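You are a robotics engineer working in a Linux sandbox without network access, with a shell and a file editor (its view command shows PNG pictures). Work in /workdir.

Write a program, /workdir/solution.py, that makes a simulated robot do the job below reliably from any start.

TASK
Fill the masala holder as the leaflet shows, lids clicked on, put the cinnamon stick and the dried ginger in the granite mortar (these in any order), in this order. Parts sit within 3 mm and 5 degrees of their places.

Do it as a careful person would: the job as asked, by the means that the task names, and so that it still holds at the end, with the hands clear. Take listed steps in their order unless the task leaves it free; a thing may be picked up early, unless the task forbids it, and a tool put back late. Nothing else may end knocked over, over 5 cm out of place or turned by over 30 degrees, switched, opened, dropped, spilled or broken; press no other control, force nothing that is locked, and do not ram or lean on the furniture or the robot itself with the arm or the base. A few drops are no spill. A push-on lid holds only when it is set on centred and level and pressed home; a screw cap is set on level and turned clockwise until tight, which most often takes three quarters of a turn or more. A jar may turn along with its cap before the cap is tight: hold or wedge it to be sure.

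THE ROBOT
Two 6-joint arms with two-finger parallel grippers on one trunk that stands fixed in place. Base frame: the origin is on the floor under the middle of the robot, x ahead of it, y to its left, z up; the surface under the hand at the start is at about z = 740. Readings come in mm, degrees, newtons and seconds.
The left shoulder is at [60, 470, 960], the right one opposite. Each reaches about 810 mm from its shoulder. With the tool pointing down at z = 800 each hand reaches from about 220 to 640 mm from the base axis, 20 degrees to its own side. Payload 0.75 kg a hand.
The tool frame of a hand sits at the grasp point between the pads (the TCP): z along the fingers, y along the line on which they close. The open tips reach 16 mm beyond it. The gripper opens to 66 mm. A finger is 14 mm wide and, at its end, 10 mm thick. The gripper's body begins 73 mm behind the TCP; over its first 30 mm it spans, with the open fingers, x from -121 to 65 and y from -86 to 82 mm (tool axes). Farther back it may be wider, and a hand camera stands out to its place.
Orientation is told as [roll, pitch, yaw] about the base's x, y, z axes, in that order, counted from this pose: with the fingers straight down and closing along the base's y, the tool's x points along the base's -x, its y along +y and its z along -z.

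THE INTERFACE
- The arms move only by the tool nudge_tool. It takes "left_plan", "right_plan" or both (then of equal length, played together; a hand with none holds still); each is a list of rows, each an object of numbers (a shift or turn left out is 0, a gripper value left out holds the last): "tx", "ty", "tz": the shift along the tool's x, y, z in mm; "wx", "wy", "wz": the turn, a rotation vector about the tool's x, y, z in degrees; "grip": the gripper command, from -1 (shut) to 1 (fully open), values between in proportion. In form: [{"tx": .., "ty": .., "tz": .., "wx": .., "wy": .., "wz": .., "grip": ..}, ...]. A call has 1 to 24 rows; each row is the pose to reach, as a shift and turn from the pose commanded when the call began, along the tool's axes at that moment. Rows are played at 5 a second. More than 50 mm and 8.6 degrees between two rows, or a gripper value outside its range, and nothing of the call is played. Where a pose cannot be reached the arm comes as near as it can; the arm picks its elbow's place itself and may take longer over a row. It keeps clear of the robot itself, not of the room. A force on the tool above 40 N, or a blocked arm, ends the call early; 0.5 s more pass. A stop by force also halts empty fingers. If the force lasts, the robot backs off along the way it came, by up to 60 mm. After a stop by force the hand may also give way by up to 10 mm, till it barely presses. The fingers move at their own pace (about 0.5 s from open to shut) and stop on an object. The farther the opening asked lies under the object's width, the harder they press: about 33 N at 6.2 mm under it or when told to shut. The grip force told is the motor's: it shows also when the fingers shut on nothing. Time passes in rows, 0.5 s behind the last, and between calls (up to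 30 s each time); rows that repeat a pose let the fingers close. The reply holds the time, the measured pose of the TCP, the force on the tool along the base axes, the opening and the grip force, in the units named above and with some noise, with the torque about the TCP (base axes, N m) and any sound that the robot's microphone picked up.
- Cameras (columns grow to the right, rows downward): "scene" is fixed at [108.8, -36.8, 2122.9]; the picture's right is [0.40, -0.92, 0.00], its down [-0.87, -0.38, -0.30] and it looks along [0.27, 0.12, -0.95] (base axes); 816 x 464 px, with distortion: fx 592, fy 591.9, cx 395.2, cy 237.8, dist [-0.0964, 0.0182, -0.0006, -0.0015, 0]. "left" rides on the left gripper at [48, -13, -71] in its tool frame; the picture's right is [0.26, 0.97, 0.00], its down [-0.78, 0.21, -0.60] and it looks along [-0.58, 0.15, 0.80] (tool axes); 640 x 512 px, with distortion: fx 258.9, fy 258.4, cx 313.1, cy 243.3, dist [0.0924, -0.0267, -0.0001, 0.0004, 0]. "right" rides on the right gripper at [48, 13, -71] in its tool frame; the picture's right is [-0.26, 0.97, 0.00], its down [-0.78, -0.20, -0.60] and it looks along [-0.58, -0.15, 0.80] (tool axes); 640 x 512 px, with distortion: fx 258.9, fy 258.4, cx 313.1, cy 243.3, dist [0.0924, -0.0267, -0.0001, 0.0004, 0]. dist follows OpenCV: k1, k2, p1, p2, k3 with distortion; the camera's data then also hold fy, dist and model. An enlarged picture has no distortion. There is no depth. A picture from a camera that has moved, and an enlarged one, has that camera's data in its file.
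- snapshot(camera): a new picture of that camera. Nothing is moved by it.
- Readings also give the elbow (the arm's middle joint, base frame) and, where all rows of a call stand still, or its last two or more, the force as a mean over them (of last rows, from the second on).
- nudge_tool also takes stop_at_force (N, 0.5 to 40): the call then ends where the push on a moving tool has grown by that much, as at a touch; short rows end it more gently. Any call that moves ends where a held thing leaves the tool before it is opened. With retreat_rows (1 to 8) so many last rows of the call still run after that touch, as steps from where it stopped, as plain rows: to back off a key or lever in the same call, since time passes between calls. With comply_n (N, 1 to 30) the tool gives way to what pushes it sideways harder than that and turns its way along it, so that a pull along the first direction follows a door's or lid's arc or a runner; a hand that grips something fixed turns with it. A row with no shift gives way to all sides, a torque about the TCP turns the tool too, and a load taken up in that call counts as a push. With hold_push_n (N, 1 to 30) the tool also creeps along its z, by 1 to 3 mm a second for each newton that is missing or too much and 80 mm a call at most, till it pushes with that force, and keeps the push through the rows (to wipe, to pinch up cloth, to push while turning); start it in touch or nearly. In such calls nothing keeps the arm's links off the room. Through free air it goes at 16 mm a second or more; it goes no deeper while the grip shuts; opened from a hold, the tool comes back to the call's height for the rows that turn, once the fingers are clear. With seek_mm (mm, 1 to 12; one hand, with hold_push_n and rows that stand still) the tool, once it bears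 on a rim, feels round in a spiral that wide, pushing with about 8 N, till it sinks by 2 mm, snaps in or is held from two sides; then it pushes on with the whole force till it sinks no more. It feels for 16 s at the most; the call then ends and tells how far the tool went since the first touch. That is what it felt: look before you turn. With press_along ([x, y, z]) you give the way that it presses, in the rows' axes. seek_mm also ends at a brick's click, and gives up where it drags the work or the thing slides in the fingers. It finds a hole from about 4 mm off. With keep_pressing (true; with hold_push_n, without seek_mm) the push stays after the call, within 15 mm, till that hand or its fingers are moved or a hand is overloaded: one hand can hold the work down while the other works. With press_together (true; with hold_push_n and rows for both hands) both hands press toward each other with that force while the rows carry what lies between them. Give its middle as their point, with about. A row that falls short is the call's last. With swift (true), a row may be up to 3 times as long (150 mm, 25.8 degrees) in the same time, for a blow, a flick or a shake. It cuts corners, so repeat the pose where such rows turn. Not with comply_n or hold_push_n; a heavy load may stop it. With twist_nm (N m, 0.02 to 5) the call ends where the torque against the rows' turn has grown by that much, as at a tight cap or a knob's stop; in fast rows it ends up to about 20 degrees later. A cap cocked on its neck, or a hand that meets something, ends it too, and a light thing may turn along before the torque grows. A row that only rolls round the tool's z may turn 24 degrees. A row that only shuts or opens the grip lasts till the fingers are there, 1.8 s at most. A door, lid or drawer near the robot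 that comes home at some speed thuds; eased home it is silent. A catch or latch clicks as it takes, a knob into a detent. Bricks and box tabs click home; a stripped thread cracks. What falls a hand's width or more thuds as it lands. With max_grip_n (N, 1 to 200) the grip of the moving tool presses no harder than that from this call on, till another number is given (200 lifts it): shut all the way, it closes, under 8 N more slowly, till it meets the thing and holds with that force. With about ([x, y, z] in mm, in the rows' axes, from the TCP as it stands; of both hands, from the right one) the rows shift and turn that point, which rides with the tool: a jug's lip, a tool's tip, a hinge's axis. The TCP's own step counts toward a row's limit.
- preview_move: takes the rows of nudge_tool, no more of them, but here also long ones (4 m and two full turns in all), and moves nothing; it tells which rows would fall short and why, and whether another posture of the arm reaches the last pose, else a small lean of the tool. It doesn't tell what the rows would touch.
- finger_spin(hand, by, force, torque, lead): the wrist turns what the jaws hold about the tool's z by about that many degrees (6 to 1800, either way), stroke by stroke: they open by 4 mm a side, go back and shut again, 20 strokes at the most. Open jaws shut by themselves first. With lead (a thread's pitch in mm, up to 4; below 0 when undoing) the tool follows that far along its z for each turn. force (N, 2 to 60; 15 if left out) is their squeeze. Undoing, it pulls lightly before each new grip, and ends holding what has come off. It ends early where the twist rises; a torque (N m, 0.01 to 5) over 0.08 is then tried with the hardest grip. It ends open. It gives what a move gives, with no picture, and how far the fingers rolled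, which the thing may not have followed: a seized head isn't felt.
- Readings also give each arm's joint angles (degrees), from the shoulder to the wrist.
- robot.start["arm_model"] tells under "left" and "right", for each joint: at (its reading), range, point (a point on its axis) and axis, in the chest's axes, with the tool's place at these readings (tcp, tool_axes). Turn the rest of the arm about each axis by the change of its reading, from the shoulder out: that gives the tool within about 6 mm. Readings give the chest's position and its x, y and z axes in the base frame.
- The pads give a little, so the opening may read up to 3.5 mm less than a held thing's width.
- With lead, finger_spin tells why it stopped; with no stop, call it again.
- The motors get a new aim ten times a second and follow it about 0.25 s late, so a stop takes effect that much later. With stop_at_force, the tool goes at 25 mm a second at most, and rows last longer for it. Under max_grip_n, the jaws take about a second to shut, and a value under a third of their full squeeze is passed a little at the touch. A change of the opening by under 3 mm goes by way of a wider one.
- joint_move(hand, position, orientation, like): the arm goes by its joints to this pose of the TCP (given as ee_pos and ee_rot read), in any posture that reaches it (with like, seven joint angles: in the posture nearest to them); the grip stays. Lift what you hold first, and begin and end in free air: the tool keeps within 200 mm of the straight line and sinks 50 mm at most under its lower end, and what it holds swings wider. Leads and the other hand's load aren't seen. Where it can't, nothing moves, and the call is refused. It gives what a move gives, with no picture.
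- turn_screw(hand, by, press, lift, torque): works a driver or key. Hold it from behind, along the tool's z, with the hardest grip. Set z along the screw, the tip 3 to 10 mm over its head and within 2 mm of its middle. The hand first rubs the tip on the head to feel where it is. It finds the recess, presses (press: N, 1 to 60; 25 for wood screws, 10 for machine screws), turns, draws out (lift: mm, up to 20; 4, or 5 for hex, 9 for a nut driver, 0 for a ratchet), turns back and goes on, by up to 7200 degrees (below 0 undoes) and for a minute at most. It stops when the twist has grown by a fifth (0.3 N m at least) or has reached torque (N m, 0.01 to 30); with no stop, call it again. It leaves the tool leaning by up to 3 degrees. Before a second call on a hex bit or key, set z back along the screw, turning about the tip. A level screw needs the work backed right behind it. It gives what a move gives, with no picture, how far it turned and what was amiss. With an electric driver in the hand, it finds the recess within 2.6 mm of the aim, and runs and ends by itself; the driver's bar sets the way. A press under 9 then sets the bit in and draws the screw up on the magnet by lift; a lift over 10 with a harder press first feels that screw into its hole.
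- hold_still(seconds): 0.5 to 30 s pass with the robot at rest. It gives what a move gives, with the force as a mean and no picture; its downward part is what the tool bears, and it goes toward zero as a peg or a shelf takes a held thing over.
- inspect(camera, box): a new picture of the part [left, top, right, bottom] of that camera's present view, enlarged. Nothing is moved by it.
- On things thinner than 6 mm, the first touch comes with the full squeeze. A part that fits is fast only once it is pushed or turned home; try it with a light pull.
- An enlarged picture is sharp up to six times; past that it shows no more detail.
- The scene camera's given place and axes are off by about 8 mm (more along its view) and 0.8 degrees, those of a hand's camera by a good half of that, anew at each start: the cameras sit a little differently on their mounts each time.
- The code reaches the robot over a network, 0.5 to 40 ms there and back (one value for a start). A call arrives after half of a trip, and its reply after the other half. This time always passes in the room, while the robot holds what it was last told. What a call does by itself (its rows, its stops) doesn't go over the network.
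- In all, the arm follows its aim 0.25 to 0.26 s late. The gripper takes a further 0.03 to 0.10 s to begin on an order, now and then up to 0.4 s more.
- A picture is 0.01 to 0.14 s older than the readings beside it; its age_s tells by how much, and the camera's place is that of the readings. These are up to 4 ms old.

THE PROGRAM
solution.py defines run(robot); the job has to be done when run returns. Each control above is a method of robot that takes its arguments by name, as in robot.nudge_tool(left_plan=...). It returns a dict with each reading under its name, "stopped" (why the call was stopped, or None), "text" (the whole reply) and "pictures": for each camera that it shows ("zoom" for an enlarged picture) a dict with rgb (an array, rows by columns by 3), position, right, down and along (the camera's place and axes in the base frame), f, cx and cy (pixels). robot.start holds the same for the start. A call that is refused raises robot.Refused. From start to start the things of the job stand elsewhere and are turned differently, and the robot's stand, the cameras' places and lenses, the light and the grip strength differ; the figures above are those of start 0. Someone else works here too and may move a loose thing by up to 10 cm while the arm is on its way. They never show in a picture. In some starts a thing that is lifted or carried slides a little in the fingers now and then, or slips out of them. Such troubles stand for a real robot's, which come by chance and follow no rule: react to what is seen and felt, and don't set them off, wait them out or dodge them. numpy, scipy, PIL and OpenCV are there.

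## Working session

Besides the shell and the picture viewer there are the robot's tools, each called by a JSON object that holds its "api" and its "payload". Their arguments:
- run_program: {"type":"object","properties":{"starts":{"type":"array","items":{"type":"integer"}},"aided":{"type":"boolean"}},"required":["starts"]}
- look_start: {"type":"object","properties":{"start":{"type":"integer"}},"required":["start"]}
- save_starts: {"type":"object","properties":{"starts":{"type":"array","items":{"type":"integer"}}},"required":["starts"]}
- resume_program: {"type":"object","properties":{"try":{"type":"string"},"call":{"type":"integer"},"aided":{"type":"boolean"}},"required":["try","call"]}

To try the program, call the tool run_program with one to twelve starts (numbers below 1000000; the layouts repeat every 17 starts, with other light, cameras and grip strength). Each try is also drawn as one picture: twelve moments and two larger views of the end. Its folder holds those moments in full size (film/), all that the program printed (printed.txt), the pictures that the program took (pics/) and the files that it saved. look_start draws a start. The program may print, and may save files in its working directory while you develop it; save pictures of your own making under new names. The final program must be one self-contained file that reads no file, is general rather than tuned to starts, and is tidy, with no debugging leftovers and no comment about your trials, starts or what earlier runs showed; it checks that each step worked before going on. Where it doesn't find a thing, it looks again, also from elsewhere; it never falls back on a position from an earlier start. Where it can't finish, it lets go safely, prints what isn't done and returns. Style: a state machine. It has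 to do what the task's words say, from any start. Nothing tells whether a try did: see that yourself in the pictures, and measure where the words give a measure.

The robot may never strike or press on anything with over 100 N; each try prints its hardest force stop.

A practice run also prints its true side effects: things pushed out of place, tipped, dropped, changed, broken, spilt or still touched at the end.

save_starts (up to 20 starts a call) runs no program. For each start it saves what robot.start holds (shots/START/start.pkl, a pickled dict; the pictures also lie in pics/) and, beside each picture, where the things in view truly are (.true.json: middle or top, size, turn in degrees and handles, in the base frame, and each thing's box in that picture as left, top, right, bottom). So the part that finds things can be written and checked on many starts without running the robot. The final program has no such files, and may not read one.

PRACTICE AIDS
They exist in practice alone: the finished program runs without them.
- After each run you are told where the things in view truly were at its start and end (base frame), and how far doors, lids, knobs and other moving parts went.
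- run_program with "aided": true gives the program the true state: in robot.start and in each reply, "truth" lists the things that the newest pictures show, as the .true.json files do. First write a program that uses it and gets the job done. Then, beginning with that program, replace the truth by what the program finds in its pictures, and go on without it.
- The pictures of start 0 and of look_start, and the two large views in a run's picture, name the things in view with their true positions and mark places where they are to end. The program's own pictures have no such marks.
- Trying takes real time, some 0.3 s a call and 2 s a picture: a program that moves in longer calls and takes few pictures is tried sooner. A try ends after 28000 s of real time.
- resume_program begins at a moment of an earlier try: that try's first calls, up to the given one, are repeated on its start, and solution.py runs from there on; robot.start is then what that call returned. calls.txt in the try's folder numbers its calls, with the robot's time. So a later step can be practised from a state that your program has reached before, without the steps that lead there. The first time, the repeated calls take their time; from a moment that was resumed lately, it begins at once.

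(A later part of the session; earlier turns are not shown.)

```bash
cd /workdir && cp dev/final_041.py solution.py && ls runs/042_start1151 && cut -c1-200 runs/042_start1151/out.txt | head -120
```

```text
calls.txt
film
film.png
log.pkl
out.txt
pics
printed.txt
solution.py
 563.1 wake
 577.6 survey
 577.6 take_stock
      shows lid on the pepper tin lid -0.81 [ 1.33 -0.13]
    not shown [('lid on the pepper tin', True)]
    14 holder [489.55  -0.8 ] -89.8 mor(442,-246,746/0) lid(781,268,740/0) pes(559,-283,746/0) sco(471,-368,746/0) cin(418,201,746/0) gin(342,-9,746/0)
 577.6 calibrate
    fingers [ 0.01 -0.56  3.46  0.05 -0.1  -0.17] support 0.99 116
    left 7 worst 0.9 offsets [-0.09 -0.14  0.2   1.7  -1.82 -0.79] base [-14.83  -9.6    0.86  -0.02  -0.08  -0.  ] mount [ 0.39  2.33 -2.81  0.22  0.08  0.01]
    fingers [-3.83  0.45  4.16 -0.15  0.37  0.02] support 0.94 111
    right 7 worst 1.7 offsets [ 0.4  -0.38 -0.4  -0.04  0.34 -1.74] base [-3.68 -8.69 -1.04  0.28  0.13  0.  ] mount [-1.3  -0.63 -5.14 -0.4  -0.05 -0.14]
 671.7 survey
 675.2 take_stock
      shows lid on the pepper tin lid -0.81 [ 1.34 -0.1 ]
    not shown [('lid on the pepper tin', True)]
    39 holder [489.55  -0.8 ] -89.8 mor(442,-246,746/0) lid(781,268,740/0) pes(559,-283,746/0) sco(471,-368,746/0) cin(418,201,746/0) gin(342,-9,746/0)
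 675.2 choose
    lid left to None tilt 52 effort 16.2 SLACKSLACKSLACKSLACKSLACKSLACK
 675.2 approach
    found [-1.53  1.55 -0.64] lean 0.1 (0.0) yaw 0.0 support 0.99 0.97 77
 685.5 draw_lid
    touch [ 1.13 -0.51  1.31] [-14.23  67.79  47.28  -5.93  14.1    5.54] [-3.2, -0.3, 3.1]
    drawn [  1.8    2.12 -14.01] [-13.98  59.5   60.73  -4.45  21.63   4.31] [5.2, -1.8, -1.6]
 697.7 survey
 705.2 take_stock
      shows lid on the pepper tin lid -0.83 [ 1.34 -0.11]
    not shown [('lid on the pepper tin', True)]
    51 holder [489.55  -0.8 ] -89.8 mor(442,-246,746/0) lid(784,266,740/0) pes(559,-283,746/0) sco(471,-368,746/0) cin(418,201,746/0) gin(342,-9,746/0)
 705.2 choose
    lid left to None tilt 52 effort 20.0 SLACKSLACKSLACKSLACKSLACKSLACK
 705.2 approach
    found [-1.37  1.99 -0.78] lean 0.1 (0.0) yaw 0.0 support 1.00 1.00 78
 715.4 draw_lid
    touch [-0.1  -0.31  0.46] [-14.06  68.61  45.81  -8.32  14.74   8.14] [-6.3, 1.1, 3.5]
    drawn [  0.93  -1.77 -14.15] [-14.34  60.35  58.92  -4.2   22.7    4.16] [6.5, -2.5, -1.8]
 727.3 survey
 734.8 take_stock
      shows lid on the pepper tin lid -0.81 [ 1.32 -0.12]
    not shown [('lid on the pepper tin', True)]
    63 holder [489.55  -0.8 ] -89.8 mor(442,-246,746/0) lid(789,265,740/0) pes(559,-283,746/0) sco(471,-368,746/0) cin(418,201,746/0) gin(342,-9,746/0)
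 734.8 choose
SETBACK Setback('no way is seen to get the lid on the tea tin') 
 734.8 recover
 734.8 survey
 734.8 take_stock
      shows lid on the pepper tin lid -0.82 [ 1.33 -0.13]
    not shown [('lid on the pepper tin', True)]
    74 holder [489.55  -0.8 ] -89.8 mor(442,-246,746/0) lid(789,265,740/0) pes(559,-283,746/0) sco(471,-368,746/0) cin(418,201,746/0) gin(342,-9,746/0)
 734.8 choose
SETBACK Setback('no way is seen to get the lid on the tea tin') 
 734.8 recover
 734.8 survey
 734.8 take_stock
      shows lid on the pepper tin lid -0.81 [ 1.34 -0.13]
    not shown [('lid on the pepper tin', True)]
    85 holder [489.55  -0.8 ] -89.8 mor(442,-246,746/0) lid(789,265,740/0) pes(559,-283,746/0) sco(471,-368,746/0) cin(418,201,746/0) gin(342,-9,746/0)
 734.8 choose
SETBACK Setback('no way is seen to get the lid on the tea tin') 
 734.8 recover
 734.8 survey
 734.8 take_stock
      shows lid on the pepper tin lid -0.81 [ 1.34 -0.12]
    not shown [('lid on the pepper tin', True)]
    96 holder [489.55  -0.8 ] -89.8 mor(442,-246,746/0) pes(559,-283,746/0) sco(471,-368,746/0) cin(418,201,746/0) gin(342,-9,746/0)
 734.8 choose
 734.8 search
    left 
    right 
 761.8 choose
SETBACK Setback('no way is seen to get the lid on the tea tin') 
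 761.8 recover
 766.5 survey
 769.8 take_stock
      shows lid on the pepper tin lid -0.81 [ 1.34 -0.12]
    not shown [('lid on the pepper tin', True)]
    125 holder [489.55  -0.8 ] -89.8 mor(442,-246,746/0) pes(559,-283,746/0) sco(471,-368,746/0) cin(418,201,746/0) gin(342,-9,746/0)
 769.8 choose
 769.8 search
    left 
    right 
 788.5 choose
SETBACK Setback('no way is seen to get the lid on the tea tin') 
 788.5 recover
 793.5 survey
 796.9 take_stock
      shows lid on the pepper tin lid -0.82 [ 1.33 -0.12]
    not shown [('lid on the pepper tin', True)]
    154 holder [489.55  -0.8 ] -89.8 mor(442,-246,746/0) pes(559,-283,746/0) sco(471,-368,746/0) cin(418,201,746/0) gin(342,-9,746/0)
 796.9 choose
 796.9 search
    left 
    right 
 816.3 choose
SETBACK Setback('no way is seen to get the lid on the tea tin') 
 816.3 recover
 821.6 survey
 824.9 take_stock
      shows lid on the pepper tin lid -0.81 [ 1.34 -0.15]
    not shown [('lid on the pepper tin', True)]
    183 holder [489.55  -0.8 ] -89.8 mor(442,-246,746/0) pes(559,-283,746/0) sco(471,-368,746/0) cin(418,201,746/0) gin(342,-9,746/0)
 824.9 finish
```

View /workdir/runs/042_start1151/film.png

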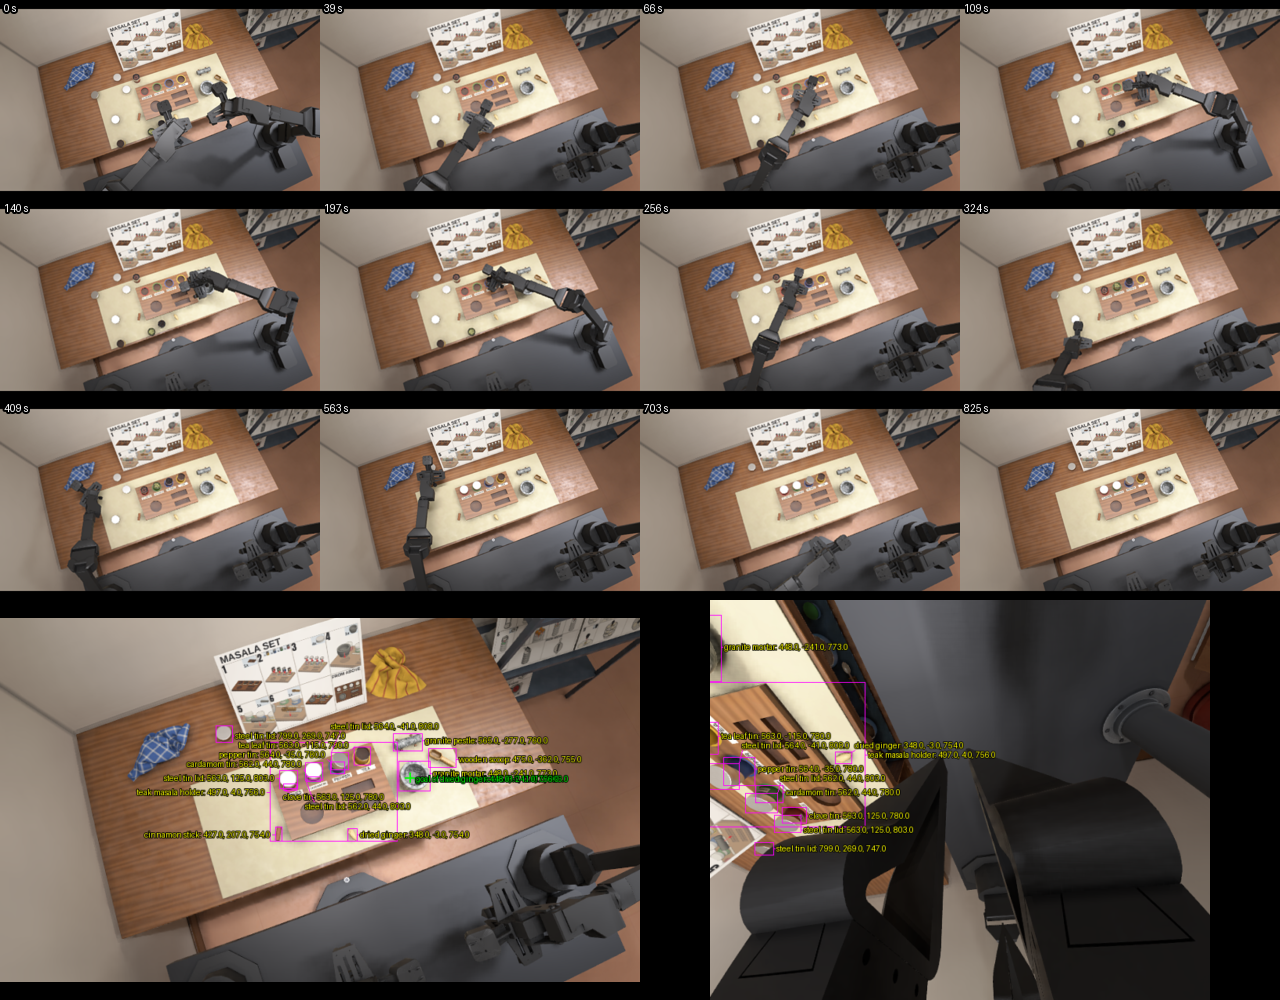

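```bash
cd /workdir && grep -nE "pepper|click|press|check|SETBACK|not shown" runs/039_start1151/out.txt | cut -c1-190 | tail -40; echo ----; cat runs/039_start1151/printed.txt | cut -c1-160 | tail -20; ls runs/039_start1151
```

```text
17:    pepper right to pepper tin in its well tilt 24 effort 2.8 
34: 204.2 check
35:    check [-2.45  2.48 -1.49] lean 1.3 yaw 132.4 pitch 1.2 support 0.68 115 holder 0.96 212 []
57: 258.2 check
58:    check [ 0.7   1.85 -0.61] lean 0.9 yaw 50.8 pitch 0.8 support 0.71 120 holder 1.00 213 []
80: 299.0 check
81:    check [ 1.57  1.56 -0.76] lean 0.9 yaw 56.7 pitch 0.8 support 0.70 119 holder 0.97 156 []
123: 387.1 check
124:    check [-1.4   2.85 -0.61] lean 1.4 yaw 126.9 pitch 1.4 support 0.77 130 holder 0.99 193 []
129:    lid left to lid on the pepper tin tilt 39 effort 5.3 
148: 440.5 press
149:    press [ 0.63 -1.3   2.36] [3.0, -1.1, 5.2] []
150:    press [-0.   -0.47  0.75] [1.6, -0.3, 9.2] ['snap']
152: 446.8 check
153:    check [-1.93 -1.    1.51] lean 2.5 yaw 45.8 pitch -2.4 support 0.75 58 holder 0.97 113 ['snap']
175: 486.4 press
176:    press [ 0.75 -0.63 -0.41] [1.1, -0.6, 11.8] ['snap']
178: 491.4 check
179:    check [-1.17 -1.82  0.63] lean 1.5 yaw 50.7 pitch -1.2 support 0.90 70 holder 0.98 186 ['snap']
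205: 533.3 press
206:    press [ 0.23  1.66 -0.88] [-5.6, 3.0, 6.3] []
207:    press [ 0.03  1.86 -1.38] [0.8, -0.8, 12.2] []
208:    press [ 0.16  1.56 -1.86] [-4.0, 1.6, 15.2] ['snap']
210: 540.1 check
211:    check [-1.28 -1.35  0.94] lean 3.2 yaw 56.6 pitch -3.1 support 0.87 68 holder 0.99 179 ['snap']
222:SETBACK Setback('the lid is no longer in sight') 
230:SETBACK Setback('no way is seen to get the lid on the tea tin') 
236:SETBACK Setback('no way is seen to get the lid on the tea tin') 
245:SETBACK Setback('no way is seen to get the lid on the tea tin') 
251:SETBACK Setback('no way is seen to get the lid on the tea tin') 
257:SETBACK Setback('no way is seen to get the lid on the tea tin') 
266:SETBACK Setback('no way is seen to get the lid on the tea tin') 
272:SETBACK Setback('no way is seen to get the lid on the tea tin') 
----
Setback: the lid is no longer in sight
Setback: no way is seen to get the lid on the tea tin
Setback: no way is seen to get the lid on the tea tin
Setback: no way is seen to get the lid on the tea tin
Setback: no way is seen to get the lid on the tea tin
Setback: no way is seen to get the lid on the tea tin
Setback: no way is seen to get the lid on the tea tin
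Setback: no way is seen to get the lid on the tea tin
Not done: lid on the tea tin
Not done: mortar in its recess
Not done: pestle in its slot
Not done: scoop in its slot
Not done: cinnamon in the mortar
Not done: ginger in the mortar
calls.txt
film.png
log.pkl
out.txt
printed.txt
solution.py
```

View /workdir/runs/039_start1151/film.png

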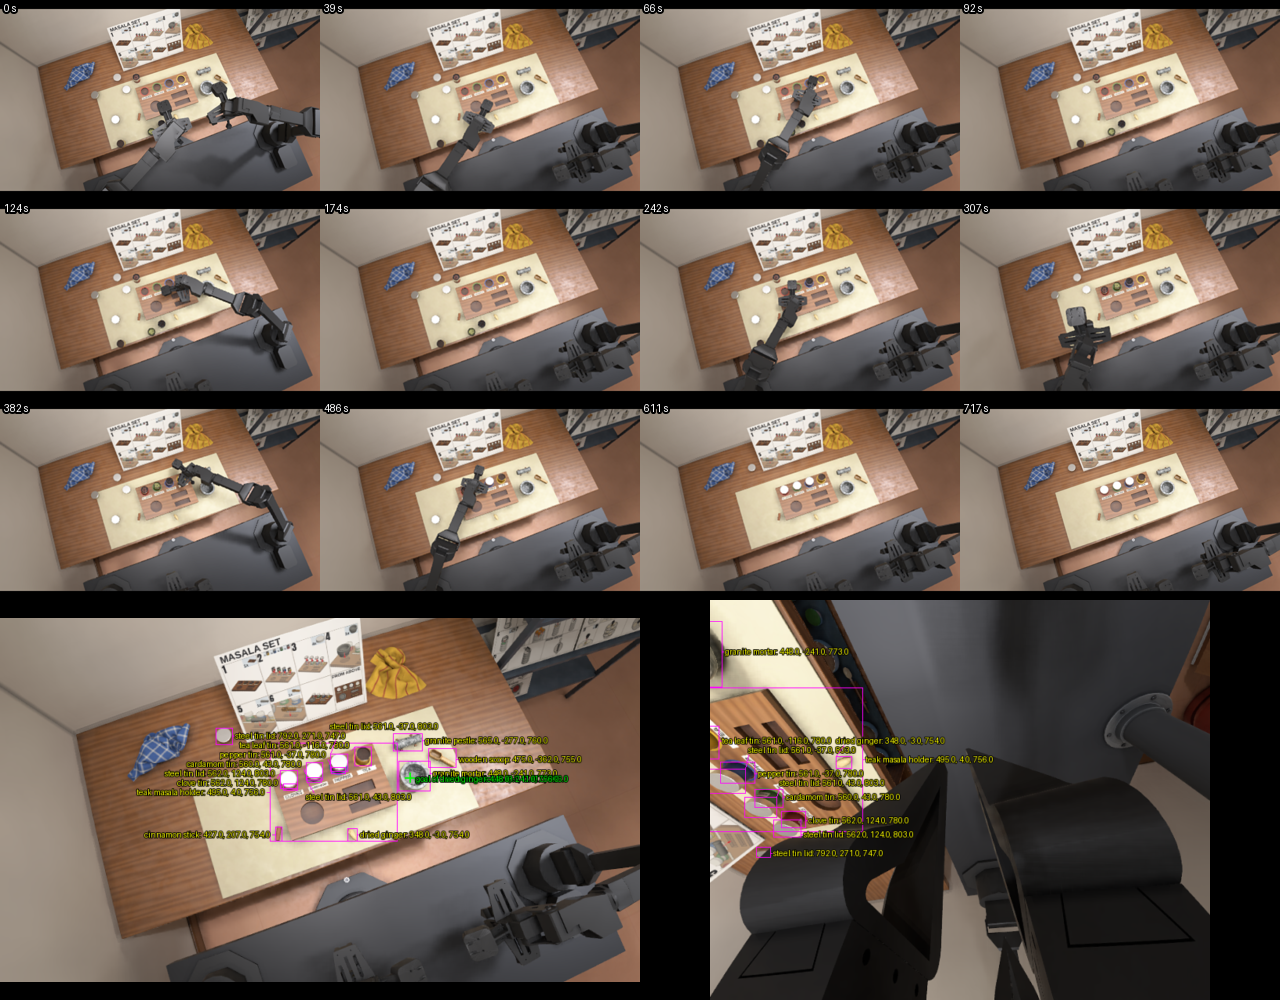

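```bash
cd /workdir && cmp solution.py dev/final_041.py && cmp solution.py runs/041_start1172/solution.py && echo "identical to the file of run 041"; awk 'length>120' solution.py | wc -l; grep -nE "DEV|note\(|keep\(|open\(|truth" solution.py | head; python -c "import ast;ast.parse(open('solution.py').read());print('parses')"
```

```text
identical to the file of run 041
0
parses
```

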